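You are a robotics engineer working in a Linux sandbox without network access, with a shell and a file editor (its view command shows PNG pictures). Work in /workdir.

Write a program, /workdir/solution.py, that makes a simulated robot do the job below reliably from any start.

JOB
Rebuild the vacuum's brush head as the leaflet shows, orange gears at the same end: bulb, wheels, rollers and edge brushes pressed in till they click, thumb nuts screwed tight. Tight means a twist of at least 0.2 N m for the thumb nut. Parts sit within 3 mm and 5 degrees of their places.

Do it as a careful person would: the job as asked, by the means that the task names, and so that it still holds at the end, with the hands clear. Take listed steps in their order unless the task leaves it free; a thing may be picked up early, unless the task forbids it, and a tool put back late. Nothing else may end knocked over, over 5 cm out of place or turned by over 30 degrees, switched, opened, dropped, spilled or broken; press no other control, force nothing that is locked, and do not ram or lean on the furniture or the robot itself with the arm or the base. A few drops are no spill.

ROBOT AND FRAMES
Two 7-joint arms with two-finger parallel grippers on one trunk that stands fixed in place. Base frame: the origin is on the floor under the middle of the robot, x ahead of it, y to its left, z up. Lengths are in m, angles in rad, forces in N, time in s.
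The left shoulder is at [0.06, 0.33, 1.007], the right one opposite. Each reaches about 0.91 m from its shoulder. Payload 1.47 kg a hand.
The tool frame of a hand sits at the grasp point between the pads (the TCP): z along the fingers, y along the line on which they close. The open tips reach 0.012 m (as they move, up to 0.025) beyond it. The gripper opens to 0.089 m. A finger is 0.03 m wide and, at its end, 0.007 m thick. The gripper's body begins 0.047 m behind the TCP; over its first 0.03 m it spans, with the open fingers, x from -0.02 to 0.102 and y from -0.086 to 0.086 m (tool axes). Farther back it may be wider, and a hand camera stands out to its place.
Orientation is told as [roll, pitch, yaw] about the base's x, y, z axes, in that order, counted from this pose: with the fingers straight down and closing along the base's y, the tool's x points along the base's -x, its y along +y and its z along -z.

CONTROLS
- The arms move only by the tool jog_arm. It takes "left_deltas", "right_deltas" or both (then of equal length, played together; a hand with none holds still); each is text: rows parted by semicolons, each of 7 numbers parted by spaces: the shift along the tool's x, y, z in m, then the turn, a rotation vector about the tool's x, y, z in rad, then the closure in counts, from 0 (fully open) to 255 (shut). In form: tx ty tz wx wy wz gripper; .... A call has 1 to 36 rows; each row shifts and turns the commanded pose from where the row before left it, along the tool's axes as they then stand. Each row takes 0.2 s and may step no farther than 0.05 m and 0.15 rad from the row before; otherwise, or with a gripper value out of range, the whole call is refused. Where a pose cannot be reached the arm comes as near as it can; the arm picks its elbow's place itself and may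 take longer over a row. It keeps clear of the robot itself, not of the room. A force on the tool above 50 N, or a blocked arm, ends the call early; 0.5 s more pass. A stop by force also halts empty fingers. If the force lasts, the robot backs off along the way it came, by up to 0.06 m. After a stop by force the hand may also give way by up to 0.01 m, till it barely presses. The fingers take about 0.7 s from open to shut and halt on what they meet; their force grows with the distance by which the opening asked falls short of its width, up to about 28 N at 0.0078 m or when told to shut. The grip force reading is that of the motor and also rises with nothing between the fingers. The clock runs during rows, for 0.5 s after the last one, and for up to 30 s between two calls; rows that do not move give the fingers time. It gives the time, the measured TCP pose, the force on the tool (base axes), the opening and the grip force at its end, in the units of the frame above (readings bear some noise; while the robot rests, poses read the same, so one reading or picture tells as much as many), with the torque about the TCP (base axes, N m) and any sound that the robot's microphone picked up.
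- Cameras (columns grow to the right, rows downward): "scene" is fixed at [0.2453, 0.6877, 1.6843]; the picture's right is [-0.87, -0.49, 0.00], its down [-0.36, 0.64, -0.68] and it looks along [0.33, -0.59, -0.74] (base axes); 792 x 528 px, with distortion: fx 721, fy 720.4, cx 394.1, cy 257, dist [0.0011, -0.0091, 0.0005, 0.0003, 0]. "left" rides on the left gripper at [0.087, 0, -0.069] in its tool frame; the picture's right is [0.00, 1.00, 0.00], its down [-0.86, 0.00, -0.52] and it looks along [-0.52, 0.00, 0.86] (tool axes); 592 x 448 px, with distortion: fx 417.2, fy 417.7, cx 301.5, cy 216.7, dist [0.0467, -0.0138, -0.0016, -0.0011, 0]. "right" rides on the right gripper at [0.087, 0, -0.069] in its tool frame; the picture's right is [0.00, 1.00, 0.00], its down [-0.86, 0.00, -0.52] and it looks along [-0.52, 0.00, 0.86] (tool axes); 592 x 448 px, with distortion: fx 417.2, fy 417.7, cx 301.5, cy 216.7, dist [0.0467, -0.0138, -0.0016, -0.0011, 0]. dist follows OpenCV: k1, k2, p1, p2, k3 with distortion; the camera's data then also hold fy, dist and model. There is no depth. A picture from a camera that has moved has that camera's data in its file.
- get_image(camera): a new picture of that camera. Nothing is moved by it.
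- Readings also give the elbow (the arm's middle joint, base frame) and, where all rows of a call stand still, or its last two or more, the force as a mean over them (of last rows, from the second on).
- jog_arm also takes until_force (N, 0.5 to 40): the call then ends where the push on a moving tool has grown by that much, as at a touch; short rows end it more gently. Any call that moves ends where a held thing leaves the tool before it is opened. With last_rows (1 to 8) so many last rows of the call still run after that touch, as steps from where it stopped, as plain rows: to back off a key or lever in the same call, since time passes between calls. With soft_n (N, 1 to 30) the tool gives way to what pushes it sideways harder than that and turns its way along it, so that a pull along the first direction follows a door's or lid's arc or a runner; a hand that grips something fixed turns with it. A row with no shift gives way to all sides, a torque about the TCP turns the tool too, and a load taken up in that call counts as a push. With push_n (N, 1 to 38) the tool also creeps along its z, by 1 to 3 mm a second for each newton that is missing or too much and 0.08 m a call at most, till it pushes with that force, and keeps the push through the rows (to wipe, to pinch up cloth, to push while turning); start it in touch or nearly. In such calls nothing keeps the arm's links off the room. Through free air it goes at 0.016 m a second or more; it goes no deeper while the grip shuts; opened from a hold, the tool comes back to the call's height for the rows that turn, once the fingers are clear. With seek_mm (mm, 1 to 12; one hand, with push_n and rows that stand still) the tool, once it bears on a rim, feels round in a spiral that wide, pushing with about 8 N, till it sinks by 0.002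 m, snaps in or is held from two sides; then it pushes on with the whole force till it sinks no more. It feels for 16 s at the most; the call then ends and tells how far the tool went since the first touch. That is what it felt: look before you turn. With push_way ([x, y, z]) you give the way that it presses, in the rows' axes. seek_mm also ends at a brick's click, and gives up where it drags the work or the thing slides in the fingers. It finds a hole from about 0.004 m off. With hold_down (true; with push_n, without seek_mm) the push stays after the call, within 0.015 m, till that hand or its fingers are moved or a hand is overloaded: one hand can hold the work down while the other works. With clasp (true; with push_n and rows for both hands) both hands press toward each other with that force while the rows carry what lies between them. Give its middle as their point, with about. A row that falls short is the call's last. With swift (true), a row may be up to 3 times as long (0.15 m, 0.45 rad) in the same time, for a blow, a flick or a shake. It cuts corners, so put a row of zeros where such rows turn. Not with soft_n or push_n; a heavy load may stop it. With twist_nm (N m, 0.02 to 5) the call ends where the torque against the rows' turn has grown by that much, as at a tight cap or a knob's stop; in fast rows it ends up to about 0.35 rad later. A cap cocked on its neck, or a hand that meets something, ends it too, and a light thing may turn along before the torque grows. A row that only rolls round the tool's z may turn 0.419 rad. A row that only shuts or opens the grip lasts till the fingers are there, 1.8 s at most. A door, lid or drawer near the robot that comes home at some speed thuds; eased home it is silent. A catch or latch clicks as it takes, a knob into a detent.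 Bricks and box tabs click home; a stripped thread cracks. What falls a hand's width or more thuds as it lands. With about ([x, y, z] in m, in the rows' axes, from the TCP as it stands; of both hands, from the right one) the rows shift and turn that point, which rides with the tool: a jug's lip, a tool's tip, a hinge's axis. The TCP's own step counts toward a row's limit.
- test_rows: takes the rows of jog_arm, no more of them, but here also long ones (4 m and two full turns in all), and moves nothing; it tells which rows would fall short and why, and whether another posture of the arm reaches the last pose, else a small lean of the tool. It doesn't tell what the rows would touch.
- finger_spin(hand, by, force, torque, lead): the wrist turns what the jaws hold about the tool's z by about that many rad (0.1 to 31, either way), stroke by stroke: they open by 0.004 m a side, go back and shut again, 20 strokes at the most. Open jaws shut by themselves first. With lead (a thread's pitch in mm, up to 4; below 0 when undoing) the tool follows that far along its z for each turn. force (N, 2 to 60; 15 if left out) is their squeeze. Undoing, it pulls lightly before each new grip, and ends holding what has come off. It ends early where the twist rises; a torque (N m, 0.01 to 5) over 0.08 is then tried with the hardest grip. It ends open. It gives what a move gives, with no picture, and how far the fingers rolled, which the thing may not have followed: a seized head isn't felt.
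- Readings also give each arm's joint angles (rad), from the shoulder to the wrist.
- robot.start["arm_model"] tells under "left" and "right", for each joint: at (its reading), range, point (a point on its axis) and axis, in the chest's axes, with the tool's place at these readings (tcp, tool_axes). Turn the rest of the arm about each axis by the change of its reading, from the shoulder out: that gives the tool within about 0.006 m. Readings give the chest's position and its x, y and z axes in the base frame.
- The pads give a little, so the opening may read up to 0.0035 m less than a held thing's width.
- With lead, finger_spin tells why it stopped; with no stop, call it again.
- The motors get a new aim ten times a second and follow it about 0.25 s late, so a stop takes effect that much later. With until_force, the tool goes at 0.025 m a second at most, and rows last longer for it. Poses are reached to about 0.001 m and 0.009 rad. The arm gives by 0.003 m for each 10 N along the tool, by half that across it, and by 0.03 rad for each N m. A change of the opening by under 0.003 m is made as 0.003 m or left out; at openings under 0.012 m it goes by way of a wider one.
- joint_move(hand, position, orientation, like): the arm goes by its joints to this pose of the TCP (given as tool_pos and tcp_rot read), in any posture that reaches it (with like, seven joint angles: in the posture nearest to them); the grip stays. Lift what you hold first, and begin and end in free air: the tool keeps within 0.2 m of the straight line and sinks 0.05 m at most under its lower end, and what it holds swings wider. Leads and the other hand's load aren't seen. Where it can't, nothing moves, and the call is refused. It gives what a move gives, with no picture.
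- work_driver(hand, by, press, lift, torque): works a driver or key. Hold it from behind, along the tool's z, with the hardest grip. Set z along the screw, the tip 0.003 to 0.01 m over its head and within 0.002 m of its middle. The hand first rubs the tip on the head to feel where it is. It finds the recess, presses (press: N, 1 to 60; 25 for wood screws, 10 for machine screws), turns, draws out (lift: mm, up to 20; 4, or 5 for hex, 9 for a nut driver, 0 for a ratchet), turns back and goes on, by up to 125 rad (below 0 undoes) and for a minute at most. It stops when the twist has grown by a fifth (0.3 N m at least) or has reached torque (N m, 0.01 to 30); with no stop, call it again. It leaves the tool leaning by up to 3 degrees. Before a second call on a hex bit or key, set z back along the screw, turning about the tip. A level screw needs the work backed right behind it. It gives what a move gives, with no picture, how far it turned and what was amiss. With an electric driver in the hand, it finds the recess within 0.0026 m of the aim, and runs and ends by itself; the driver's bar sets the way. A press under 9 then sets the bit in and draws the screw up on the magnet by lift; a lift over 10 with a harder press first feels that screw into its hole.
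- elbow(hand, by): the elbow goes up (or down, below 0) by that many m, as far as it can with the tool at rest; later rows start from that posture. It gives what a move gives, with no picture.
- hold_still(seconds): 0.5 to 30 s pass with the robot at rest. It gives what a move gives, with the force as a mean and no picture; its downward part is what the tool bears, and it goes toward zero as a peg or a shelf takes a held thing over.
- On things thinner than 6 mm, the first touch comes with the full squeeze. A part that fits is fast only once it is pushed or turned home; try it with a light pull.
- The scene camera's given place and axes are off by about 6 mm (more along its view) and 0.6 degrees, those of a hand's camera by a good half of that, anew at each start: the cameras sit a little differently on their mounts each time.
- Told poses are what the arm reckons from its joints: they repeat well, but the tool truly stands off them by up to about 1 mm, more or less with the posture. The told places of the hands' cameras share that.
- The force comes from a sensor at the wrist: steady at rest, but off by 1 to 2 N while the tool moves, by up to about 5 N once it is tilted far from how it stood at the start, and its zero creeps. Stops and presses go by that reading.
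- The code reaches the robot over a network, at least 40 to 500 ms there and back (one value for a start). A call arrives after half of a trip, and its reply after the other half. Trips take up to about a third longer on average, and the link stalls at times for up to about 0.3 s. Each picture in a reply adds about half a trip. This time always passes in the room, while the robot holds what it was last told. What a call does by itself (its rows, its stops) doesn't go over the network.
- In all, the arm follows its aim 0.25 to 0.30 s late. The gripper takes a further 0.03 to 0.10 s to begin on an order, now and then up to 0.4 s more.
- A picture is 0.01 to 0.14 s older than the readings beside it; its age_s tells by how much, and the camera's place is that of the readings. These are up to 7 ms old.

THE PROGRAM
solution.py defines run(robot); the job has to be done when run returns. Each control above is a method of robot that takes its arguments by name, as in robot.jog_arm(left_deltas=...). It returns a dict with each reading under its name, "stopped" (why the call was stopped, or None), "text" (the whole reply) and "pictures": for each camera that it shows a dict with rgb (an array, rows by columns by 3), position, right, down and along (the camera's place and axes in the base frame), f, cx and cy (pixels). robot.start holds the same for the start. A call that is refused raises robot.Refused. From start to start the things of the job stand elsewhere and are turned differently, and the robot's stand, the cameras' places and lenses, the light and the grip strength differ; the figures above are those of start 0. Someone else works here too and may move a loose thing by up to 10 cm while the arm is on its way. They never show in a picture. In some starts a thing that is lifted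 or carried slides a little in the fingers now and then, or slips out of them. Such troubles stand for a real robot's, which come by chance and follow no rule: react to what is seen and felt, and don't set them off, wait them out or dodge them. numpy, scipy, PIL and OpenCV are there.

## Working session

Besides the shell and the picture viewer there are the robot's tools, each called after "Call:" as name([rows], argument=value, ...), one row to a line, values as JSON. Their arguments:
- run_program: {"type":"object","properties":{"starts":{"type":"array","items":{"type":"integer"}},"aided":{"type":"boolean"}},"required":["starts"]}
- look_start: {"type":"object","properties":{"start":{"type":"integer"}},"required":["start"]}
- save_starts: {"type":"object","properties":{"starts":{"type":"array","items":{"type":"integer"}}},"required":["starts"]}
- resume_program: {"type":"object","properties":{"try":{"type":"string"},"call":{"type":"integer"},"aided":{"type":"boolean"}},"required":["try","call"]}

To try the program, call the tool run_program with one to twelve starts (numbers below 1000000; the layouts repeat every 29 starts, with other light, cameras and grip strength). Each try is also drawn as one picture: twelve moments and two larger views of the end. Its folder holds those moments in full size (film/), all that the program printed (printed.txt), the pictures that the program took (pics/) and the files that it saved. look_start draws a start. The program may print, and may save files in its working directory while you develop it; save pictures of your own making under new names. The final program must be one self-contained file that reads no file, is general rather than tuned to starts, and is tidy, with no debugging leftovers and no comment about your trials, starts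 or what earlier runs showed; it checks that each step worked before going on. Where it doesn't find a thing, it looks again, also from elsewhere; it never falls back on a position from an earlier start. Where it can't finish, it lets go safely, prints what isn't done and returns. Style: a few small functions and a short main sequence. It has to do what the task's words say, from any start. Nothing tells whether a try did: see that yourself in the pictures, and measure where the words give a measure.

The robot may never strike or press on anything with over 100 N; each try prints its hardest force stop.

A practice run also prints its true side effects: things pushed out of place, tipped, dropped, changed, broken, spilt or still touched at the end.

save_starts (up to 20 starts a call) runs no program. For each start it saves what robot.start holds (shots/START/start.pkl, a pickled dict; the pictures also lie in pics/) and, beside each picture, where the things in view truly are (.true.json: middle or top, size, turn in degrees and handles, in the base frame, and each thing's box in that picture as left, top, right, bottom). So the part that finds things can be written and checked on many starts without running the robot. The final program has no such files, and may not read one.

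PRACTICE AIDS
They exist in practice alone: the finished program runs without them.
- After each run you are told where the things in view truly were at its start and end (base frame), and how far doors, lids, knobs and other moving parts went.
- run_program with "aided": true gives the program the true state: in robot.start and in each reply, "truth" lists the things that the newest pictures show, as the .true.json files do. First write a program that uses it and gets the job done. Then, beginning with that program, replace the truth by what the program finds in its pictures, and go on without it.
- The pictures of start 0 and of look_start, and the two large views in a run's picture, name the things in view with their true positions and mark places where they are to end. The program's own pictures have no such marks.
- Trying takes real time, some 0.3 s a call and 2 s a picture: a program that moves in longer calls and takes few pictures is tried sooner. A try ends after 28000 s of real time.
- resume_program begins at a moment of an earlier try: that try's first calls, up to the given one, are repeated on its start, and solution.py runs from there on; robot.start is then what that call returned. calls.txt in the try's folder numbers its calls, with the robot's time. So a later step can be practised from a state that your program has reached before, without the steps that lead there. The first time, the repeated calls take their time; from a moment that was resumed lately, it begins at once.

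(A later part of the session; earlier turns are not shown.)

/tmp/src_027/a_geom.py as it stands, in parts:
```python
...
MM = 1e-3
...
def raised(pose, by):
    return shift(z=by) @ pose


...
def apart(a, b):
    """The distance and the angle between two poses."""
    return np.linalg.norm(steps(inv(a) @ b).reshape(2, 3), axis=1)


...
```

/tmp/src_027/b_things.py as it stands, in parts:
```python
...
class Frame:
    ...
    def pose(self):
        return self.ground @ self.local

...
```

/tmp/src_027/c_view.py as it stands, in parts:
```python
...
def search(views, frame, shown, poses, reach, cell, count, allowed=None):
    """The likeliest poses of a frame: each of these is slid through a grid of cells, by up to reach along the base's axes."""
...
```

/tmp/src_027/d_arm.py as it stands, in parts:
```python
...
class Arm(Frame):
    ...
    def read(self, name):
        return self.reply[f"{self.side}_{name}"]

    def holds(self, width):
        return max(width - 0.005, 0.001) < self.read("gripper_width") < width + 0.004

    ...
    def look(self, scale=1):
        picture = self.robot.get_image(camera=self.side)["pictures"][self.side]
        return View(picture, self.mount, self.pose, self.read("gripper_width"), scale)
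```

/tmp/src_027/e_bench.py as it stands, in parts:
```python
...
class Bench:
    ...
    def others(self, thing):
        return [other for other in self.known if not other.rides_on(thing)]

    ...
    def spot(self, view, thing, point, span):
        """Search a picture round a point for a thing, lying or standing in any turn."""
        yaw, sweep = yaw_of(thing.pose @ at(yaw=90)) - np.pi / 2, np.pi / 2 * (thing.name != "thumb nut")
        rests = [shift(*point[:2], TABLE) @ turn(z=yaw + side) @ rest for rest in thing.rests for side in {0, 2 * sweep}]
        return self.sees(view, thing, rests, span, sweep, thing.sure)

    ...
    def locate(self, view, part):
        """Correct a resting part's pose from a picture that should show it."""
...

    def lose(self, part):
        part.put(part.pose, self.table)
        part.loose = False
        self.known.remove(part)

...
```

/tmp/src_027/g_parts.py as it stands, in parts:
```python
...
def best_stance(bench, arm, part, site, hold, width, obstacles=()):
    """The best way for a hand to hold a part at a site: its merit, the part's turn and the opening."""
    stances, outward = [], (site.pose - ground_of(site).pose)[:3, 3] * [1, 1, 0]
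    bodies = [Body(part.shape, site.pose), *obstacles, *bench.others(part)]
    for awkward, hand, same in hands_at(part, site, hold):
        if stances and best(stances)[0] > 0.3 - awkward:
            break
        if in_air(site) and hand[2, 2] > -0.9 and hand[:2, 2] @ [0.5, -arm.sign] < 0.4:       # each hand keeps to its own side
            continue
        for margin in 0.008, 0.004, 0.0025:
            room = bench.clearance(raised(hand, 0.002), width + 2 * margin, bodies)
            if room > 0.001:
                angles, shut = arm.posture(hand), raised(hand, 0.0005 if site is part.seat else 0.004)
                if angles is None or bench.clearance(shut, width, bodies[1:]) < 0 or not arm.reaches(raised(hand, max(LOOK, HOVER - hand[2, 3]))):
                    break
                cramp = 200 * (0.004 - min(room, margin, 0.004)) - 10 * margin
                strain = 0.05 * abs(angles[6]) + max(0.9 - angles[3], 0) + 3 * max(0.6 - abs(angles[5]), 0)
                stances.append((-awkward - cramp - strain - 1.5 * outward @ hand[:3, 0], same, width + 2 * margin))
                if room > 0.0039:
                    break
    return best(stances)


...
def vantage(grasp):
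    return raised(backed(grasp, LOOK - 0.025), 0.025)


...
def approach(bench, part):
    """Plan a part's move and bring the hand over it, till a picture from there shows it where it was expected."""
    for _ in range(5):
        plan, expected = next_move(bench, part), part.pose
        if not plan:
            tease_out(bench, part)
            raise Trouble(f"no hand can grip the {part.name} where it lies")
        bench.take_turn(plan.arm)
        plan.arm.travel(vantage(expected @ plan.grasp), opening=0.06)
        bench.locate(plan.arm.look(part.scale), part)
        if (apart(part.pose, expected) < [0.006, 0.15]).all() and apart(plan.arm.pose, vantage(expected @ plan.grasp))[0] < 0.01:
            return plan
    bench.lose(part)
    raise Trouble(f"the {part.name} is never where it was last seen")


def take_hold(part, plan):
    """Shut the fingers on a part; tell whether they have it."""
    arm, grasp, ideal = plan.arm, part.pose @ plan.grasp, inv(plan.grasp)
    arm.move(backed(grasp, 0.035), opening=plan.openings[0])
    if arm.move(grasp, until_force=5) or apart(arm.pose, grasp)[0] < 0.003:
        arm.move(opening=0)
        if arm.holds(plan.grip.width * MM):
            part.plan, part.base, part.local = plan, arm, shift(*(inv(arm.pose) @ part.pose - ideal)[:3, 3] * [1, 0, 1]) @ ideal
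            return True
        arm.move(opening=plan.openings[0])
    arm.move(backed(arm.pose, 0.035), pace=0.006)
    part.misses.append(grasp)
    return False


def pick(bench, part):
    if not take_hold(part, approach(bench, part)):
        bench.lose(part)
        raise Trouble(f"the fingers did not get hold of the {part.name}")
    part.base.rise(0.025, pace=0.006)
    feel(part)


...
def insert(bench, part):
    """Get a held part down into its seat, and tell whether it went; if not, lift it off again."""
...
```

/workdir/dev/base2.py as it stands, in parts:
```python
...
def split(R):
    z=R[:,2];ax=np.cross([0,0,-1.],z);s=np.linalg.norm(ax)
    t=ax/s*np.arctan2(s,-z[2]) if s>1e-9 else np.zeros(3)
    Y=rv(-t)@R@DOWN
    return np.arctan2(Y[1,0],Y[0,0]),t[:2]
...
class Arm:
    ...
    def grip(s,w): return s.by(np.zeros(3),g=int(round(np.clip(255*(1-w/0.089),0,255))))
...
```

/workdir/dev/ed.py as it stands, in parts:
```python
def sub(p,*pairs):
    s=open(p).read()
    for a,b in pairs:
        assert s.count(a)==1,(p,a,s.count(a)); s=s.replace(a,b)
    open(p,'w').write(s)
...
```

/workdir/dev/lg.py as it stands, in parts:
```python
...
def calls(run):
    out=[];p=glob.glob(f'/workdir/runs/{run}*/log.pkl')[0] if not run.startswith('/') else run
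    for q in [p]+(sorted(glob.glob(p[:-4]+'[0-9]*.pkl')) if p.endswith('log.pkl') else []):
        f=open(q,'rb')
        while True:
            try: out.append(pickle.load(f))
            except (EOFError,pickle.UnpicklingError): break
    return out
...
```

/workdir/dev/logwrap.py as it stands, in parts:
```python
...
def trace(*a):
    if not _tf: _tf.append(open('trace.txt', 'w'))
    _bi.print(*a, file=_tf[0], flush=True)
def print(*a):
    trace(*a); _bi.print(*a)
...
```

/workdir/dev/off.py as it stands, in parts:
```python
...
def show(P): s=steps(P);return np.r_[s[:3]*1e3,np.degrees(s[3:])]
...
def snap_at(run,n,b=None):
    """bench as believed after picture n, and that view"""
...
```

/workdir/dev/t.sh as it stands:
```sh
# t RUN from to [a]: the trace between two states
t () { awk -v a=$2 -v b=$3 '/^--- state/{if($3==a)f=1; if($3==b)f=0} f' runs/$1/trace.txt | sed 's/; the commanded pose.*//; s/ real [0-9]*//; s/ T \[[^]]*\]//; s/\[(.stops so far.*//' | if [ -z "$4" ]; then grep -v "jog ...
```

View /workdir/view/a.png

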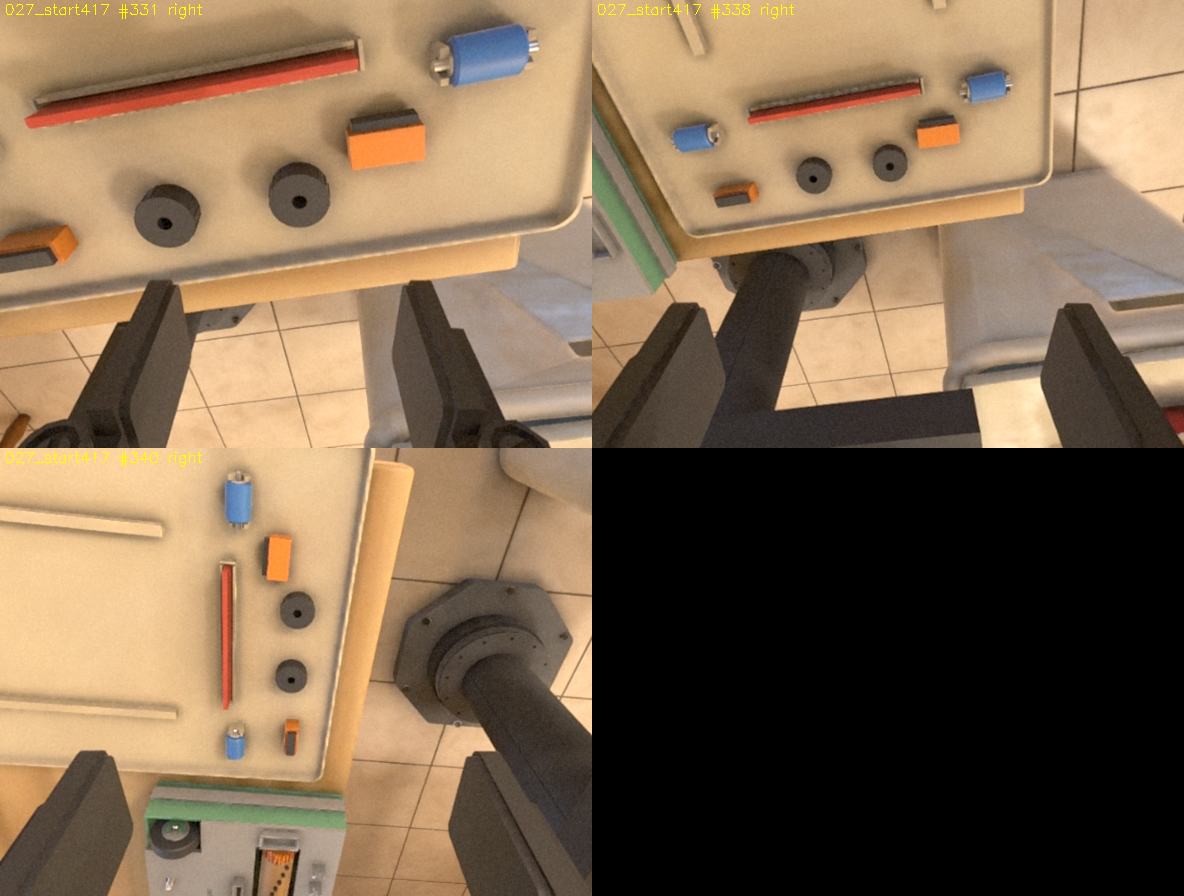

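```bash
cd /workdir; source dev/t.sh; t 027_start407 461 507 a 200 | grep -v " pic \|held " | sed -n 12,50p; echo; t 027_start422 444 523 a 200 | grep -v " pic \|held " | head -60
```

```text
    rummage squeegee 3 views span 0.120 -> 0.80 [552.9, -388.0, 758.1, -75.4, 69.7, -64.2]
  #472 t1329 jog_a R  [560.8, -389.0, 137.8] [-0.1, -0.1, 173.3] F [2.0, -0.9, 1.3] w88.9 f0 q3 -0.44  
  #474 t1332 jog_a R  [554.3, -396.4, 138.1] [0.0, -0.2, 99.0] F [2.0, -0.9, 1.4] w88.9 f0 q3 -0.56  
  #476 t1337 jog_a R  [555.7, -380.5, 138.1] [0.1, -0.1, -112.2] F [2.2, -0.9, 1.8] w88.9 f0   
    rummage squeegee 3 views span 0.012 -> 0.82 [552.8, -387.8, 757.3, 72.6, -67.9, -65.1]
    hunt squeegee on sole tray [2.6, -110.8, 6.7, 4.4, -123.1, -127.7] 
    next_move === squeegee right (2, 21, -0.9, (42, 0, 0), 0) grasp [42.0, 23.9, -0.0, -90.0, -0.0, -0.0] open [0.037 0.037] SPARE [533.3, 0.0, 190.0, 0.0, 0.0, 0.0]
  #478 t1352 jog_a R  [546.5, -346.5, 106.0] [-2.3, 0.2, 93.9] F [1.3, -0.5, 1.2] w60.0 f0 q3 -0.47  
    match sole tray span 0.012 -> 0.42 [663.1, -387.4, -0.4, -0.0, 0.1, -88.7]
    confirm squeegee True 0.87 seat 325.5
    locate squeegee local [-0.7, -110.7, 6.6, 3.3, -123.7, -128.3] 
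  #480 t1354 jog_a R  [547.3, -347.4, 64.2] [-1.9, 0.2, 94.0] F [2.3, -0.7, 1.2] w36.9 f0 q3 -0.44  
  #481 t1356 jog_a R {'until_force': 5} [548.8, -347.3, 30.5] [-1.9, 0.2, 94.0] F [2.1, -1.1, 1.4] w36.9 f0 q3 -0.44  
  #482 t1357 jog_a R  [548.7, -347.1, 30.6] [-1.9, 0.2, 94.0] F [2.0, -0.8, 1.6] w21.3 f28 q3 -0.44 row 1 (right hand): the force on the tool passed its limit at 50 N (th 
  #483 t1358 jog_a R  [549.2, -347.5, 55.9] [-1.9, 0.2, 94.0] F [2.1, -0.8, 1.1] w21.3 f28 q3 -0.47  
  #484 t1360 jog_a R  [549.2, -347.0, 195.0] [-1.9, 0.2, 94.0] F [1.8, -0.9, 1.4] w20.9 f28 q3 -0.52  
  #485 t1365 jog_a R  [491.6, -23.4, 189.6] [-89.9, -0.2, 179.9] F [1.3, -2.2, 1.5] w20.9 f28   
  #486 t1369 jog_a L  [533.8, 1.2, 291.1] [-0.1, 0.0, -180.0] F [0.4, 0.1, 0.8] w20.1 f0   
  #487 t1370 jog_a R  [491.4, -23.6, 189.6] [-89.8, -0.2, 179.9] F [1.6, -2.3, 1.7] w20.9 f28   
  #488 t1371 jog_a L  [533.5, 1.0, 250.3] [0.4, -0.5, 180.0] F [0.3, 0.0, 0.7] w20.1 f0   
  #489 t1374 jog_a L {'until_force': 5} [533.8, 0.9, 216.5] [0.5, -0.4, 180.0] F [0.4, 0.0, 1.3] w20.1 f0   
  #490 t1375 jog_a L  [534.0, 0.8, 216.3] [0.0, -0.4, 179.9] F [0.0, 1.3, 1.4] w4.6 f26   
  #491 t1376 jog_a R  [491.8, -23.4, 189.7] [-89.8, 0.3, 179.8] F [1.5, -2.2, 1.8] w36.9 f0   
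  #492 t1378 jog_a R  [491.6, -84.0, 189.6] [-89.8, 0.3, 179.8] F [1.7, -2.1, 1.9] w36.9 f0   
  #493 t1380 joint R  [420.1, -420.1, 230.0] [-0.2, 0.0, 179.9] F [1.9, -0.8, 1.5] w36.9 f0   
  #494 t1384 jog_a L  [585.2, -70.5, 160.2] [-0.6, 0.2, 87.9] F [0.6, 0.1, 0.5] w4.2 f26 q3 0.47  
    match shell span 0.012 -> 0.66 [582.4, -69.7, 0.4, 0.2, 0.2, -91.2]
  #496 t1389 jog_a L {'until_force': 6} [585.0, -70.8, 103.0] [-0.1, -0.3, 88.8] F [0.2, -0.3, 0.9] w4.2 f26 q3 0.45  
  #498 t1390 jog_a L {'until_force': 6} [584.8, -70.6, 99.1] [0.0, -0.2, 88.7] F [0.6, 0.0, 0.7] w4.2 f26 q3 0.45  
  #499 t1393 jog_a L {'until_force': 4} [585.4, -70.6, 86.0] [0.0, -0.1, 88.7] F [0.5, 0.1, 1.8] w4.2 f26 q3 0.44 row 10 (left hand): FORCE
    lower squeegee HIGH 0.6
  #500 t1394 jog_a L  [585.3, -70.6, 85.9] [0.0, -0.1, 88.7] F [0.6, -0.1, 1.0] w20.1 f0 q3 0.44  
  #501 t1396 jog_a L  [585.3, -70.7, 111.4] [0.0, -0.1, 88.7] F [0.2, 0.0, 0.6] w20.1 f0 q3 0.45  
  #502 t1398 jog_a L  [594.9, -78.1, 196.6] [0.1, 0.1, 142.9] F [0.8, 0.4, 0.9] w88.5 f0   
  #504 t1401 jog_a L  [580.3, -81.0, 197.5] [0.0, -0.1, 67.9] F [0.9, -0.1, 1.2] w88.9 f0 q3 0.50  
  #506 t1406 jog_a L  [595.3, -62.1, 197.4] [-0.2, 0.1, -142.7] F [0.4, -0.4, 0.7] w88.9 f0   
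    match shell span 0.012 -> 0.58 [582.5, -69.8, 0.4, -0.0, -0.1, -91.3]
    seatfit squeegee 3 views 0.54 out 0.5 [0.0, -0.1, 0.3]
    seatfit squeegee 3 views 0.54 out 1.2 [0.0, 0.5, 0.2]

--- state 444 edge brush
    next_move === edge brush right (1, 29.4, 1, (0, 0, 0), 0) grasp [25.3, 0.0, 0.0, 0.0, 90.0, 0.0] open [0.045 0.045] SPARE [-20.5, -4.5, 9.7, 126.9, -0.8, 126.9]
  #445 t1338 jog_a R  [527.6, -316.2, 109.9] [0.0, 0.0, -86.2] F [-0.6, 1.5, -0.1] w60.0 f0   
    match sole tray span 0.012 -> 0.59 [674.0, -383.3, -0.1, 0.0, -0.0, -89.5]
    match edge brush span 0.015 -> 0.67 [-67.5, -145.8, 9.7, 126.0, 2.7, -126.0]
    locate edge brush local [-67.5, -145.8, 9.7, 1.9, -90.0, 2.0] 
  #447 t1341 jog_a R  [527.5, -316.7, 69.4] [0.2, 0.0, -87.2] F [-0.7, 1.4, -0.2] w45.1 f0   
  #448 t1343 jog_a R {'until_force': 5} [527.1, -316.6, 34.4] [0.2, 0.0, -87.2] F [-0.6, 1.3, -0.3] w45.1 f0   
  #449 t1345 jog_a R  [528.4, -316.8, 36.2] [0.3, 0.0, -87.2] F [-1.1, 1.3, 4.1] w30.0 f28   
  #450 t1346 jog_a R  [527.8, -316.1, 61.1] [0.4, 0.0, -87.2] F [-0.7, 1.4, -0.3] w30.0 f28   
  #451 t1353 jog_a R  [668.8, -362.5, 110.4] [0.0, -0.2, 89.9] F [-0.8, 1.4, -0.3] w30.0 f28   
    match sole tray span 0.012 -> 0.47 [676.0, -386.0, 0.3, -0.0, 0.1, -89.5]
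  #453 t1357 jog_a R {'until_force': 6} [671.1, -365.9, 44.4] [0.0, -0.2, 89.9] F [-0.6, 1.3, -0.2] w30.0 f28   
  #455 t1359 jog_a R {'until_force': 6} [671.0, -365.6, 40.7] [0.4, 0.2, 89.4] F [-0.7, 1.3, -0.2] w30.0 f28   
  #456 t1361 jog_a R {'until_force': 4} [671.8, -365.5, 36.2] [0.4, 0.2, 89.4] F [-0.8, 1.2, 0.2] w30.0 f28  row 5 (right hand): FORCE
    lower edge brush HIGH -0.6
  #457 t1362 jog_a R  [671.8, -365.5, 36.1] [0.4, 0.2, 89.4] F [-0.7, 1.3, -0.1] w44.9 f0   
  #458 t1364 jog_a R  [671.6, -365.1, 62.2] [0.4, 0.2, 89.4] F [-0.6, 1.3, -0.4] w45.1 f0   
  #459 t1367 jog_a R  [712.7, -368.1, 238.0] [0.1, 0.2, 176.9] F [-0.6, 1.3, -0.1] w88.8 f0   
  #461 t1371 jog_a R  [680.1, -405.8, 240.8] [-0.3, -0.1, 102.4] F [-0.8, 1.3, -0.2] w88.8 f0   
  #463 t1376 jog_a R  [684.0, -325.5, 238.9] [0.1, 0.1, -108.7] F [-0.7, 1.2, -0.1] w88.8 f0   
    rummage edge brush 3 views span 0.120 -> 0.69 [672.5, -364.6, 760.1, 69.3, -69.8, 68.7]
  #465 t1380 jog_a R  [661.4, -364.1, 100.6] [-0.1, -0.1, 177.0] F [-0.8, 1.3, -0.4] w88.8 f0   
  #467 t1384 jog_a R  [670.7, -354.0, 102.2] [-0.2, 0.0, 102.4] F [-0.6, 1.4, 0.0] w88.8 f0   
  #469 t1390 jog_a R  [670.3, -373.6, 104.6] [0.2, -0.1, -108.5] F [-0.8, 1.6, 1.1] w88.8 f0   
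  #470 t1392 jog_a R  [668.7, -375.3, 98.6] [0.0, -0.1, -108.6] F [-0.5, 1.3, -0.1] w88.8 f0   
    rummage edge brush 3 views span 0.012 -> 0.83 [672.3, -364.6, 760.4, 69.7, -71.4, 68.5]
    hunt edge brush on sole tray [-21.1, -3.6, 10.0, 1.6, 91.7, -0.3] 
    next_move === edge brush right (1, 29.4, 1, (0, 0, 0), 0) grasp [-21.9, 0.0, 12.7, -90.0, 0.0, 155.9] open [0.045 0.045] SPARE [-18.1, -5.6, 14.4, 23.2, -0.2, 178.0]
  #472 t1400 jog_a R  [670.4, -403.7, 99.9] [-0.5, -32.0, 89.4] F [-0.4, 1.2, -0.3] w60.0 f0   
    match sole tray span 0.012 -> 0.54 [676.3, -384.2, -0.3, 0.1, 0.1, -89.4]
    confirm edge brush True 0.65 seat 441.5
    locate edge brush local [-19.9, -3.6, 10.0, 2.1, 91.6, -0.8] 
  #474 t1402 jog_a R  [670.8, -395.9, 61.7] [-0.8, -31.8, 89.1] F [-0.7, 1.5, -0.3] w45.6 f0   
  #475 t1406 jog_a R {'until_force': 5} [671.9, -378.3, 32.2] [-0.7, -31.8, 89.0] F [-1.2, 1.1, 3.5] w46.1 f1   
  #476 t1407 jog_a R  [672.8, -378.6, 33.2] [-0.7, -31.7, 88.9] F [-0.7, 0.6, 5.2] w30.0 f28   
  #477 t1409 jog_a R  [672.1, -378.2, 56.3] [-0.7, -31.8, 89.0] F [-0.6, 1.3, -0.1] w30.0 f28   
  #478 t1413 jog_a R  [670.4, -346.1, 109.2] [-0.2, 45.0, 89.7] F [-0.2, 1.3, 0.3] w30.0 f27 q3 -0.48  
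    match sole tray span 0.012 -> 0.55 [687.8, -383.4, 0.1, -0.0, 0.1, -89.5]
  #480 t1418 jog_a R {'until_force': 6} [682.6, -345.8, 42.9] [-0.2, 45.0, 89.7] F [-0.3, 1.4, 0.3] w30.0 f28 q3 -0.43  
  #482 t1419 jog_a R {'until_force': 6} [682.5, -346.0, 37.8] [-0.2, 45.0, 89.7] F [-0.2, 1.3, 0.0] w30.0 f28 q3 -0.43  
  #483 t1421 jog_a R {'until_force': 4} [682.1, -346.0, 33.3] [-0.2, 45.0, 89.7] F [-0.2, 1.2, 0.5] w30.0 f28 q3 -0.43 row 5 (right hand): FORCE
    lower edge brush HIGH -0.5
  #484 t1422 jog_a R  [682.1, -346.0, 33.3] [-0.2, 45.0, 89.7] F [-0.2, 1.4, 0.3] w44.9 f0 q3 -0.43  
  #485 t1424 jog_a R  [681.8, -327.3, 51.4] [-0.2, 45.0, 89.7] F [-0.1, 1.3, -0.3] w44.9 f0 q3 -0.43  
    next_move === edge brush right (1, 29.4, 1, (0, 0, 0), 0) grasp [0.0, 0.0, 25.3, 0.0, 0.0, 180.0] open [0.045 0.045] 
  #486 t1428 jog_a R  [682.2, -384.7, 111.8] [0.2, -14.7, 89.9] F [-0.7, 1.4, -0.2] w60.0 f0   
    match sole tray span 0.012 -> 0.53 [686.0, -383.7, -0.5, 0.1, -0.1, -89.7]
    match edge brush span 0.015 -> 0.81 [-21.2, -3.8, 13.4, -0.1, 0.1, -0.7]
    locate edge brush local [-21.2, -3.8, 13.4, -0.1, 0.1, -0.7] 
    next_move === edge brush right (1, 29.4, 1, (0, 0, 0), 0) grasp [0.0, 0.0, 25.3, 0.0, 0.0, 180.0] open [0.045 0.045] 
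  #488 t1431 jog_a R  [682.8, -362.4, 115.2] [0.1, -0.1, 89.7] F [0.0, 1.5, 0.2] w60.0 f0   
    match sole tray span 0.012 -> 0.54 [686.1, -382.6, 0.2, 0.1, -0.1, -89.7]
    match edge brush span 0.015 -> 0.81 [-21.1, -2.5, 13.4, -0.1, 0.1, -0.8]
    locate edge brush local [-21.1, -2.5, 13.4, -0.1, 0.1, -0.8] 
  #490 t1434 jog_a R  [683.3, -361.8, 72.3] [0.2, -0.1, 89.6] F [-0.3, 1.3, 0.1] w44.9 f0   
  #491 t1436 jog_a R {'until_force': 5} [682.5, -361.8, 37.1] [0.2, -0.1, 89.6] F [-0.7, 1.5, -0.1] w44.9 f0   
  #492 t1438 jog_a R  [682.6, -362.1, 37.5] [0.1, 0.0, 89.6] F [-0.4, 1.5, 0.1] w30.0 f28   
  #493 t1440 jog_a R  [683.2, -361.6, 63.5] [0.0, 0.1, 89.6] F [-0.3, 1.4, 0.0] w30.0 f28   
  #494 t1444 jog_a R  [548.0, 57.5, 155.5] [-0.1, 0.1, 89.3] F [-0.2, 1.5, 0.0] w30.0 f28   
```

```bash
cd /workdir; cat > /tmp/st.py <<'E'
import sys;sys.path.insert(0,'/workdir/dev')
from lg import *
import glob,os,re
for d in sorted(glob.glob('/workdir/runs/0*_start*')):
    if not os.path.exists(d+'/calls.txt') or not os.path.exists(d+'/log.pkl'): continue
    try: C=calls(d+'/log.pkl')
    except Exception as e: continue
    for i,c in enumerate(C):
        s=c[2].get('stopped') or ''
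        if 'limit' in s or 'blocked' in s: print(os.path.basename(d),i,c[0],{k:v for k,v in c[1].items() if 'deltas' not in k and k!='push_way'},s[:230])
E
timeout 500 python3 /tmp/st.py; python3 dev/lg.py 2 1 027_start407:479,473 && echo ok
```

```text
012_start3 9 jog_arm {} stopped in row 3 (left hand): the force on the tool passed its limit at 52 N (the readings are from after the stop); the commanded pose is now the measured one
013_start1 117 jog_arm {'push_n': 30, 'soft_n': 1} stopped in row 6 (left hand): the force on the tool passed its limit at 50 N (the readings are from after the stop); the commanded pose is now the measured one
013_start1 289 jog_arm {'push_n': 38, 'soft_n': 1} stopped in row 6 (left hand): the arm was blocked; the commanded pose is now the measured one
013_start1 352 jog_arm {} stopped in row 1 (right hand): the force on the tool passed its limit at 52 N (the readings are from after the stop); the commanded pose is now the measured one
013_start4 324 jog_arm {} stopped in row 1 (left hand): the arm was blocked; the commanded pose is now the measured one
027_start407 482 jog_arm {} stopped in row 1 (right hand): the force on the tool passed its limit at 50 N (the readings are from after the stop); the commanded pose is now the measured one
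ok
```

View /workdir/view/a.png

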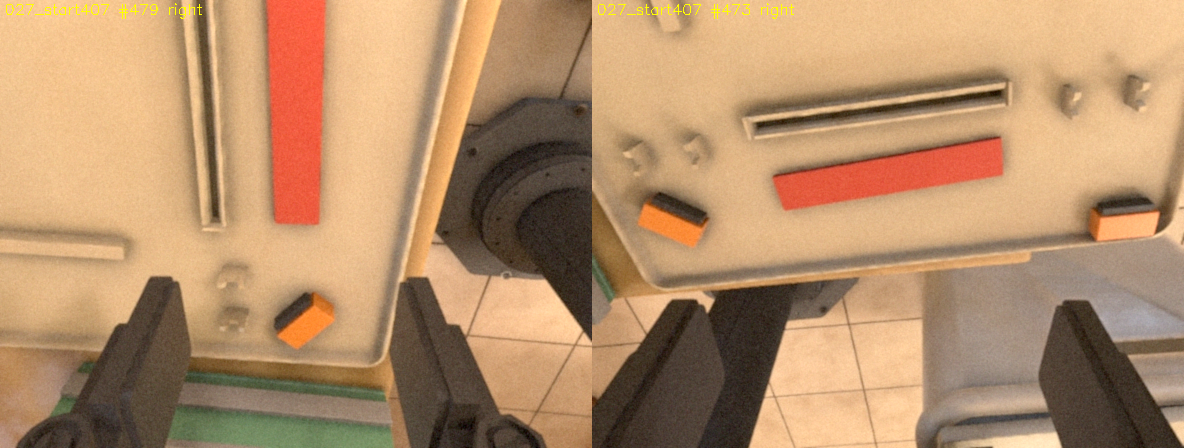

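```bash
cd /workdir; cat > /tmp/gw.py <<'E'
import glob,re,os,collections,numpy as np
D=collections.defaultdict(list)
for f in sorted(glob.glob('/workdir/runs/02[0-9]_start*/trace.txt')):
    L=open(f).read().split('\n');cur=None
    for i,l in enumerate(L):
        m=re.search(r'next_move === (.*?) (left|right) \((\d), ([\d.]+),',l)
        if m: cur=(m[1],float(m[4]));st=0;continue
        if cur and 'until_force\': 5}' in l: st=1;F0=eval(re.search(r'F (\[.*?\])',l)[1]);continue
        if cur and 'jog_a' in l and st==1:
            w=float(re.search(r' w([\d.]+) f',l)[1]);ff=float(re.search(r' f(\d+)',l)[1]);st=2
            if ff<20: cur=None
            continue
        if cur and 'jog_a' in l and st==2:
            F=eval(re.search(r'F (\[.*?\])',l)[1]);D[cur].append((w-cur[1],F[2],f.split('/')[3][4:]+l.split()[0]));cur=None
for k,v in sorted(D.items()):
    a=np.array([x[0] for x in v]);b=np.array([x[1] for x in v])
    print(k,len(v),'dw',np.round(np.percentile(a,[0,10,50,90,100]),1),'Fz',np.round(np.percentile(b,[0,10,50,90,100]),1),[ (x[2],round(x[0],1)) for x in v if x[0]>1.3][:5])
E
python3 /tmp/gw.py
```

```text
('bearing block', 12.2) 16 dw [-0.3 -0.2 -0.2  0.   0.3] Fz [-0.6 -0.6 -0.1  0.2  0.3] []
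('bearing block', 26.2) 30 dw [-23.3  -0.3  -0.2  -0.2  -0.1] Fz [-1.6 -0.6 -0.2  0.2  0.8] []
('brush roll', 34.5) 16 dw [0.6 0.6 0.7 0.8 1.4] Fz [-2.  -1.8 -1.4 -1.  -0.7] [('start294#795', 1.4)]
('bulb', 10.0) 1 dw [0.1 0.1 0.1 0.1 0.1] Fz [-0.8 -0.8 -0.8 -0.8 -0.8] []
('bulb', 14.2) 22 dw [-0.7 -0.7 -0.5 -0.3 -0.2] Fz [-0.9 -0.7 -0.2  0.1  0.1] []
('circuit board', 6.0) 19 dw [-0.1 -0.1  0.   0.1  0.4] Fz [-0.6 -0.5 -0.2  0.3  0.4] []
('circuit board', 37.4) 1 dw [-9.3 -9.3 -9.3 -9.3 -9.3] Fz [-0.3 -0.3 -0.3 -0.3 -0.3] []
('circuit board', 60.0) 3 dw [0.1 0.1 0.1 0.1 0.1] Fz [-0.9 -0.8 -0.5 -0.3 -0.3] []
('edge brush', 29.4) 43 dw [0.5 0.5 0.6 0.7 1.1] Fz [-1.2 -0.9  0.   0.6  1.6] []
('front roller', 16.4) 29 dw [-0.1 -0.1  0.1  0.4  0.4] Fz [-1.1 -0.7  0.   0.6  1. ] []
('idler gear', 30.0) 38 dw [-0.5 -0.5 -0.4  0.4  6. ] Fz [-1.1 -0.8 -0.4  0.2  1. ] [('start299#245', 6.0)]
('lens', 3.2) 17 dw [-0.6 -0.5 -0.4 -0.3  0. ] Fz [-0.8 -0.5 -0.3  0.1  0.4] []
('lens', 40.0) 1 dw [-0.1 -0.1 -0.1 -0.1 -0.1] Fz [0.4 0.4 0.4 0.4 0.4] []
('motor', 36.2) 22 dw [-1.1 -1.1 -1.  -0.9 -0.2] Fz [-2.7 -2.5 -2.3 -1.7 -1.6] []
('rear wheel', 13.6) 35 dw [0.3 0.3 0.4 0.5 0.5] Fz [-0.8 -0.7 -0.5 -0.   0.2] []
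('rear wheel', 44.8) 5 dw [0.3 0.3 0.7 1.  1.2] Fz [-0.9 -0.8 -0.2  0.4  0.4] []
('sole plate', 11.2) 19 dw [-0.6 -0.5 -0.4 -0.3 -0.3] Fz [-2.7 -2.4 -1.9 -1.1 -0.1] []
('squeegee', 4.0) 12 dw [-0.1 -0.1  0.   0.1  0.1] Fz [-1.2 -0.7 -0.2  0.4  0.5] []
('squeegee', 21.0) 3 dw [0.1 0.1 0.2 0.3 0.3] Fz [-0.3 -0.1  0.5  1.   1.1] []
('thumb nut', 26.0) 31 dw [-1.3 -0.9 -0.3  0.1  2.1] Fz [-2.4 -0.8 -0.1  0.5  1.1] [('start407#352', 2.1)]
```

```bash
cd /workdir; cat dev/ed.py; cat dev/mc.py; cat dev/mcr.py; cat /tmp/nom.py; ls /tmp/*.py
```

```text
def sub(p,*pairs):
    s=open(p).read()
    for a,b in pairs:
        assert s.count(a)==1,(p,a,s.count(a)); s=s.replace(a,b)
    open(p,'w').write(s)
def between(p,a,b,new):
    s=open(p).read();i=s.index(a);j=s.index(b,i+1) if b else len(s);open(p,'w').write(s[:i]+new+s[j:])
# Monte-Carlo of the planner on fallen parts:  mc.py "k,k,.." seed0 seed1
exec(open('/workdir/dev/off.py').read())
from scipy.spatial import ConvexHull
RUNS=[('024_start297',33),('026_start302',33),('024_start315',33),('026_start309',33)]
def lean(P): return round(np.degrees(np.linalg.norm(lean_of(P))))
def tell(b,part,p):
    kind='SEAT' if p.site is part.seat else 'AIR' if in_air(p.site) else ('STAND' if p.site.pose[2,2]>.9 else 'LAY')+str(np.round(p.site.pose[:2,3],2))
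    return '%s %s %s%s %d>%d'%(kind,p.arm.side[0],'XYZ'[p.grip.axis],str(tuple(p.grip[2:])).replace(' ',''),lean(p.source.pose@p.grasp),lean(p.site.pose@p.placed@p.grasp))
def topple(part,R):
    S=part.shape.skin; com=np.array([-.002,0,0]) if part.name=='motor' else np.zeros(3)
    n=R[2,:3].copy()
    for size in np.geomspace(.06,.001,12):
        for _ in range(60):
            u=unit(np.cross(n,[.3,.5,.81]));v=np.cross(n,u);c=unit(np.array([n+size*(np.cos(a)*u+np.sin(a)*v) for a in np.arange(16)*np.pi/8]+[n]))
            h=(-(S-com)@c.T).max(0);i=h.argmin()
            if h[i]>h[-1]-2e-6: break
            n=c[i]
    w=R[:3,:3]@n;ax=np.cross(w,[0,0,1.]);return turn(*unit(ax)*np.arctan2(np.linalg.norm(ax),w[2]))@attitude_of(R)
def rest(b,part,xy,R):
    part.put(shift(*xy,TABLE)@R,b.table);fl,h=b.floor_at(part)
    part.put(raised(part.pose,fl.pose[2,3]+h-part.points[:,2].min()),fl)
    part.put(max(part.pose@part.alike,key=lambda q:q[2,2]-abs(q[2,1])),fl);part.loose=False
def slide(b,thing,goal,via=None):
    if not (apart(thing.pose,goal)<[.009,.09]).all(): thing.put(goal,b.table)
Bench.hunt=lambda s,p:(s.known.append(p),p.put(p.pose,s.floor_at(p)[0]))
def case(k,seed):
    rng=np.random.default_rng(seed*100+k);b=bench_at(*RUNS[seed%4]);part=b.parts[k]
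    for q in b.parts[:k]: q.put(q.seat.pose,q.seat.base);q.loose=False
    arrange(b,part);a,z=part.pose[:2,3],part.seat.pose[:2,3];part.plan=None
    b.known.remove(part)
    while True:
        xy=a+(z-a)*rng.uniform(-.1,1.1).clip(0,1) if False else a+(z-a)*np.clip(rng.uniform(-.2,1.2),0,1)+rng.normal(0,.035,2)
        R=np.eye(4);R[:3,:3]=Rotation.random(random_state=rng.integers(1<<30)).as_matrix()
        if k==10: R=at(yaw=-90+rng.normal(0,20))
        R=topple(part,R);rest(b,part,xy,R)
        if np.ptp(part.points[:,2])<.08 and xy[0]>b.edge+.005 and gap(part.shape,raised(part.pose,.0006),b.known)>0: break
    b.known.append(part);return b,part
def fake_tease(b,part):
    class A:
        def __init__(s,a): s.a=a;s.side=a.side;s.pose=np.eye(4);s.way=np.zeros(3)
        def __getattr__(s,n): return getattr(s.a,n)
        def travel(s,p,**k): s.pose=s.aim=p
        def move(s,*p,**k): s.pose=s.aim=p[-1] if p else s.pose
        def rise(s,*a,**k): pass
        def push(s,n,*p,**k): P.append((s.pose,p[-1]))
        def park(s): pass
    P=[];arms=b.arms;b.arms=tuple(map(A,arms));tease_out(b,part);b.arms=arms
    for s,e in P:
        start=part.pose;d=steps(e@inv(s))[5]
        for f in np.linspace(0,1,11)[1:]:
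            q=nudge(start,f*np.r_[(e-s)[:3,3],0,0,d])
            if gap(part.shape,raised(q,.0006),b.known)<0: break
            part.put(q,b.table)
    b.hunt(part);return 'TEASE%s'%np.round((part.pose-start)[:2,3]*1e3) if P else 'NOTEASE'
def chain(b,part,n=6):
    out=[]
    for _ in range(n):
        t0=time.time();arrange(b,part)
        if gap(part.shape,raised(part.pose,.002),b.others(part))<-.0005: out.append('HIT')
        p=next_move(b,part);T=' %.0fs'%(time.time()-t0)
        if not p: out.append(fake_tease(b,part)+T);continue
        out.append(tell(b,part,p)+T)
        if in_air(p.site): out.append(tell(b,part,relay(b,part,p)));return True,out
        if p.site is part.seat: return True,out
        pose=p.site.pose@p.placed;part.plan=p;rest(b,part,pose[:2,3],topple(part,pose))
    return False,out
def where(b,part): return '%s e%.2f %s up%s'%(getattr(part.base,'name','table'),b.edge,np.round(part.local[:2,3]*1e3).astype(int),np.round(part.pose[2,:3],1))
if __name__=='__main__':
    for k in map(int,sys.argv[1].split(',')):
        for seed in range(int(sys.argv[2]),int(sys.argv[3])):
            b,part=case(k,seed);w=where(b,part);ok,out=chain(b,part)
            print('ok  ' if ok else 'DEAD',k,seed,part.name[:6],w,'|',' | '.join(out),flush=True)
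# the planner on the recorded drops of run 019
import sys;A=sys.argv[1:];sys.argv=sys.argv[:1]
exec(open('/workdir/dev/mc.py').read().split("if __name__")[0])
D=pickle.load(open('/workdir/dev/drops.pkl','rb'));o={}
for r in '121','137': o.update(pickle.load(open(f'/tmp/h1_{r}.pkl','rb')))
def rcase(i):
    d=D[i];b,v=snap_at(d['run'],d['pics'][-1]);part=b.parts[d['k']];part.loose=False
    for q in b.parts[:d['k']]:
        if q not in b.known: b.known.append(q)
        q.put(q.seat.pose,q.seat.base);q.loose=False
    part.put(max((o[i][1]@s for s in part.alike),key=lambda q:q[2,2]-abs(q[2,1])),b.table);part.put(part.pose,b.floor_at(part)[0])
    b.known=[q for q in b.known if q is not part and (q not in b.parts or gap(part.shape,part.pose,[q])>-0.001)]+[part]
    return b,part
if __name__=='__main__':
  for i in map(int,A) if A else range(38):
    if o[i][0]<0.25: continue
    b,part=rcase(i);w=where(b,part);ok,out=chain(b,part)
    print('ok  ' if ok else 'DEAD',i,part.name[:6],w,'|',' | '.join(out),flush=True)
import sys;sys.argv=sys.argv[:1]
exec(open('/workdir/dev/mc.py').read().split("if __name__")[0])
def tell(b,part,p): return '%s %s %s %s %d>%d %s yaw %d'%('SEAT' if p.site is part.seat else 'other',p.arm.side[0],'XYZ'[p.grip.axis],p.grip[2:4],lean(p.source.pose@p.grasp),lean(p.site.pose@p.placed@p.grasp),np.round(p.openings,3),np.degrees(yaw_of(p.source.pose@p.grasp)))
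for r in RUNS[:2]+[('024_start304',33)]:
    b=bench_at(*r)
    for part in b.parts:
        arrange(b,part);p=next_move(b,part);print(r[0],part.name,tell(b,part,p));part.put(part.seat.pose,part.seat.base);part.loose=False
/tmp/all.py
/tmp/b1.py
/tmp/c1.py
/tmp/cal.py
/tmp/dry.py
/tmp/e1.py
/tmp/e2.py
/tmp/e3.py
/tmp/e4.py
/tmp/e5.py
/tmp/e6.py
/tmp/e9.py
/tmp/g1.py
/tmp/gw.py
/tmp/h1.py
/tmp/h2.py
/tmp/h3.py
/tmp/h4.py
/tmp/h5.py
/tmp/h6.py
/tmp/hu.py
/tmp/le.py
/tmp/le2.py
/tmp/mh.py
/tmp/mh2.py
/tmp/mk.py
/tmp/n1.py
/tmp/n2.py
/tmp/nom.py
/tmp/p1.py
/tmp/p2.py
/tmp/p3.py
/tmp/p4.py
/tmp/p5.py
/tmp/p6.py
/tmp/prof.py
/tmp/q1.py
/tmp/q2.py
/tmp/q3.py
/tmp/q4.py
/tmp/q5.py
/tmp/r1.py
/tmp/r2.py
/tmp/st.py
/tmp/sv.py
/tmp/sv2.py
/tmp/sv3.py
/tmp/sv4.py
/tmp/t1.py
/tmp/t10.py
/tmp/t11.py
/tmp/t12.py
/tmp/t13.py
/tmp/t14.py
/tmp/t15.py
/tmp/t16.py
/tmp/t17.py
/tmp/t2.py
/tmp/t3.py
/tmp/t4.py
/tmp/t5.py
/tmp/t6.py
/tmp/t7.py
/tmp/t8.py
/tmp/t8b.py
/tmp/t9.py
/tmp/tb.py
/tmp/tt.py
/tmp/v1.py
/tmp/v2.py
/tmp/v3.py
/tmp/z.py
```

```bash
cd /workdir; export OMP_NUM_THREADS=1; timeout 250 python3 /tmp/nom.py > /tmp/nom_old.txt; python3 - <<'E'
import sys;sys.path.insert(0,'dev')
from ed import *
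sub('src/g_parts.py',("raised(hand, 0.0005 if site is part.seat else 0.004)","raised(hand, 0.0005 if site is part.seat else 0.002)"),
('''        bench.locate(plan.arm.look(part.scale), part)
        if (apart(part.pose, expected) < [0.006, 0.15]).all() and apart(plan.arm.pose, vantage(expected @ plan.grasp))[0] < 0.01:
            return plan
''','''        view = plan.arm.look(part.scale)
        bench.locate(view, part)
        if (apart(part.pose, expected) < [0.006, 0.15]).all() and apart(plan.arm.pose, vantage(expected @ plan.grasp))[0] < 0.01:
            return plan, view
'''),
('''    if not take_hold(part, approach(bench, part)):
        bench.lose(part)
''','''    plan, view = approach(bench, part)
    if not take_hold(part, plan):
        bench.look_beside(view, part)
        bench.lose(part)
'''),
("        if arm.holds(plan.grip.width * MM):\n            part.plan,","        if arm.holds(plan.grip.width * MM, spare=0.0019):\n            part.plan,"))
sub('src/d_arm.py',('''    def holds(self, width):
        return max(width - 0.005, 0.001) < self.read("gripper_width") < width + 0.004''','''    def holds(self, width, spare=0.004):
        return max(width - 0.005, 0.001) < self.read("gripper_width") < width + spare'''))
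sub('src/e_bench.py',('''    def lose(self, part):''','''    def look_beside(self, view, part):
        """Note any loose part that has come to lie next to this one."""
        for other in self.others(part):
            if other.loose and other.base is part.base and not self.spot(view, other, other.pose[:2, 3], 0.015):
                self.spot(view, other, part.pose[:2, 3], 0.06)

    def lose(self, part):'''))
E
timeout 250 python3 /tmp/nom.py > /tmp/nom_new.txt; diff /tmp/nom_old.txt /tmp/nom_new.txt && echo same
cat > /tmp/t1.py <<'E'
exec(open('/workdir/dev/off.py').read())
for run,n,k in [('027_start417',331,11),('027_start417',408,12),('027_start407',331,11),('027_start407',348,12),('027_start422',446,16),('027_start407',381,13)]:
    b,v=snap_at(run,n);part=b.parts[k];old={p:p.local for p in b.parts};t0=time.time()
    b.look_beside(v,part)
    print(run,n,'%.1fs'%(time.time()-t0),[(p.name,show(old[p])[:3].round(),show(p.local)[:3].round()) for p in b.parts if apart(old[p],p.local)[0]>0.003])
E
timeout 300 python3 /tmp/t1.py
```

```text
same
027_start417 331 2.4s [('edge brush', array([ 122., -129.,   10.]), array([  69., -107.,   10.]))]
027_start417 408 1.7s []
027_start407 331 1.9s []
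027_start407 348 1.7s [('edge brush', array([ -95., -129.,   13.]), array([ -85., -130.,   13.]))]
027_start422 446 0.0s []
027_start407 381 3.2s [('edge brush', array([ -95., -129.,   13.]), array([  44., -101.,   10.]))]
```

```bash
cd /workdir; export OMP_NUM_THREADS=1; (timeout 560 python3 dev/mcr.py > /tmp/mcr1.txt 2>&1 &); timeout 560 python3 dev/mc.py 16,17,11,12,13,14 0 16 > /tmp/mc1.txt 2>&1; grep -c ok /tmp/mc1.txt /tmp/mcr1.txt; grep DEAD /tmp/mc1.txt /tmp/mcr1.txt | cut -c1-330
```

```text
/tmp/mc1.txt:83
/tmp/mcr1.txt:27
/tmp/mc1.txt:DEAD 16 12 edge b sole tray e0.48 [   0 -105] up[-0.  0. -1.] | TEASE[-12.  21.] 1s | TEASE[-12.   0.] 1s | TEASE[  0. -24.] 1s | TEASE[  0. -24.] 1s | TEASE[  0. -24.] 1s | TEASE[  0. -24.] 1s
/tmp/mc1.txt:DEAD 17 2 edge b sole tray e0.48 [ -38 -124] up[-0. -0. -1.] | TEASE[12. 21.] 1s | TEASE[ 0. 24.] 1s | TEASE[-12.  21.] 1s | TEASE[ 6. 10.] 1s | TEASE[-10.   6.] 1s | TEASE[ -0. -48.] 1s
/tmp/mc1.txt:DEAD 17 3 edge b table e0.53 [575 107] up[-0.  0. -1.] | TEASE[24.  0.] 1s | TEASE[24.  0.] 1s | TEASE[24.  0.] 1s | TEASE[24.  0.] 0s | TEASE[24.  0.] 0s | TEASE[24.  0.] 1s
/tmp/mc1.txt:DEAD 17 12 edge b sole tray e0.48 [-125 -116] up[ 0. -0. -1.] | TEASE[-12. -21.] 1s | TEASE[12.  0.] 1s | TEASE[-12. -21.] 1s | TEASE[12.  0.] 1s | TEASE[-12. -21.] 1s | TEASE[24.  0.] 1s
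/tmp/mc1.txt:DEAD 12 9 thumb  table e0.53 [774  -3] up[-1.   0.2  0. ] | LAY[0.61 0.15] l Y(-4.5,(0,0,0),0) 23>30 2s | STAND[0.61 0.15] l Y(-4.5,(0,0,0),0) 0>0 6s | STAND[0.61 0.15] l Y(-4.5,(0,0,0),0) 0>0 6s | STAND[0.61 0.15] l Y(-4.5,(0,0,0),0) 0>0 6s | STAND[0.61 0.15] l Y(-4.5,(0,0,0),0) 0>0 6s | STAND[0.61 0.15] l Y(-4.5,(
/tmp/mc1.txt:DEAD 13 14 front  sole plate e0.48 [ 78 -74] up[-0.  -0.2  1. ] | TEASE[12.  0.] 14s | TEASE[-10.   6.] 14s | TEASE[12.  0.] 14s | TEASE[-12.   0.] 14s | TEASE[12.  0.] 15s | TEASE[-12.   0.] 14s
/tmp/mcr1.txt:DEAD 5 edge b table e0.48 [ 540 -248] up[ 0.9  0.4 -0. ] | TEASE[42. 24.] 8s | TEASE[24.  0.] 7s | TEASE[24.  0.] 6s | TEASE[24.  0.] 7s | TEASE[24.  0.] 7s | TEASE[24.  0.] 7s
/tmp/mcr1.txt:DEAD 12 lens drive tray e0.48 [112 -25] up[0.  0.9 0.3] | HIT | TEASE[0. 0.] 1s | HIT | TEASE[0. 0.] 1s | HIT | TEASE[0. 0.] 1s | HIT | TEASE[0. 0.] 0s | HIT | TEASE[0. 0.] 0s | HIT | TEASE[0. 0.] 1s
/tmp/mcr1.txt:DEAD 14 rear w shell e0.48 [63  2] up[0.6 0.1 0.8] | TEASE[ 0. -0.] 11s | TEASE[ 0. -0.] 11s | TEASE[ 0. -0.] 10s | TEASE[ 0. -0.] 10s | TEASE[ 0. -0.] 10s | TEASE[ 0. -0.] 10s
/tmp/mcr1.txt:DEAD 16 sole p sole tray e0.48 [-145   -7] up[ 0.1 -0.2 -1. ] | HIT | TEASE[ 0. -0.] 0s | HIT | TEASE[ 0. -0.] 0s | HIT | TEASE[ 0. -0.] 0s | HIT | TEASE[ 0. -0.] 0s | HIT | TEASE[ 0. -0.] 0s | HIT | TEASE[ 0. -0.] 0s
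/tmp/mcr1.txt:DEAD 26 sole p shell e0.48 [15 14] up[-0.   0.1 -1. ] | TEASE[0. 0.] 0s | TEASE[0. 0.] 0s | TEASE[0. 0.] 0s | TEASE[0. 0.] 0s | TEASE[0. 0.] 0s | TEASE[0. 0.] 0s
/tmp/mcr1.txt:DEAD 31 bearin shell e0.48 [-94 -36] up[ 0.9  0.  -0.3] | TEASE[-12. -21.] 14s | TEASE[24.  0.] 15s | TEASE[ 6. 10.] 15s | TEASE[-24. -42.] 15s | TEASE[24.  0.] 14s | TEASE[-12. -21.] 14s
```

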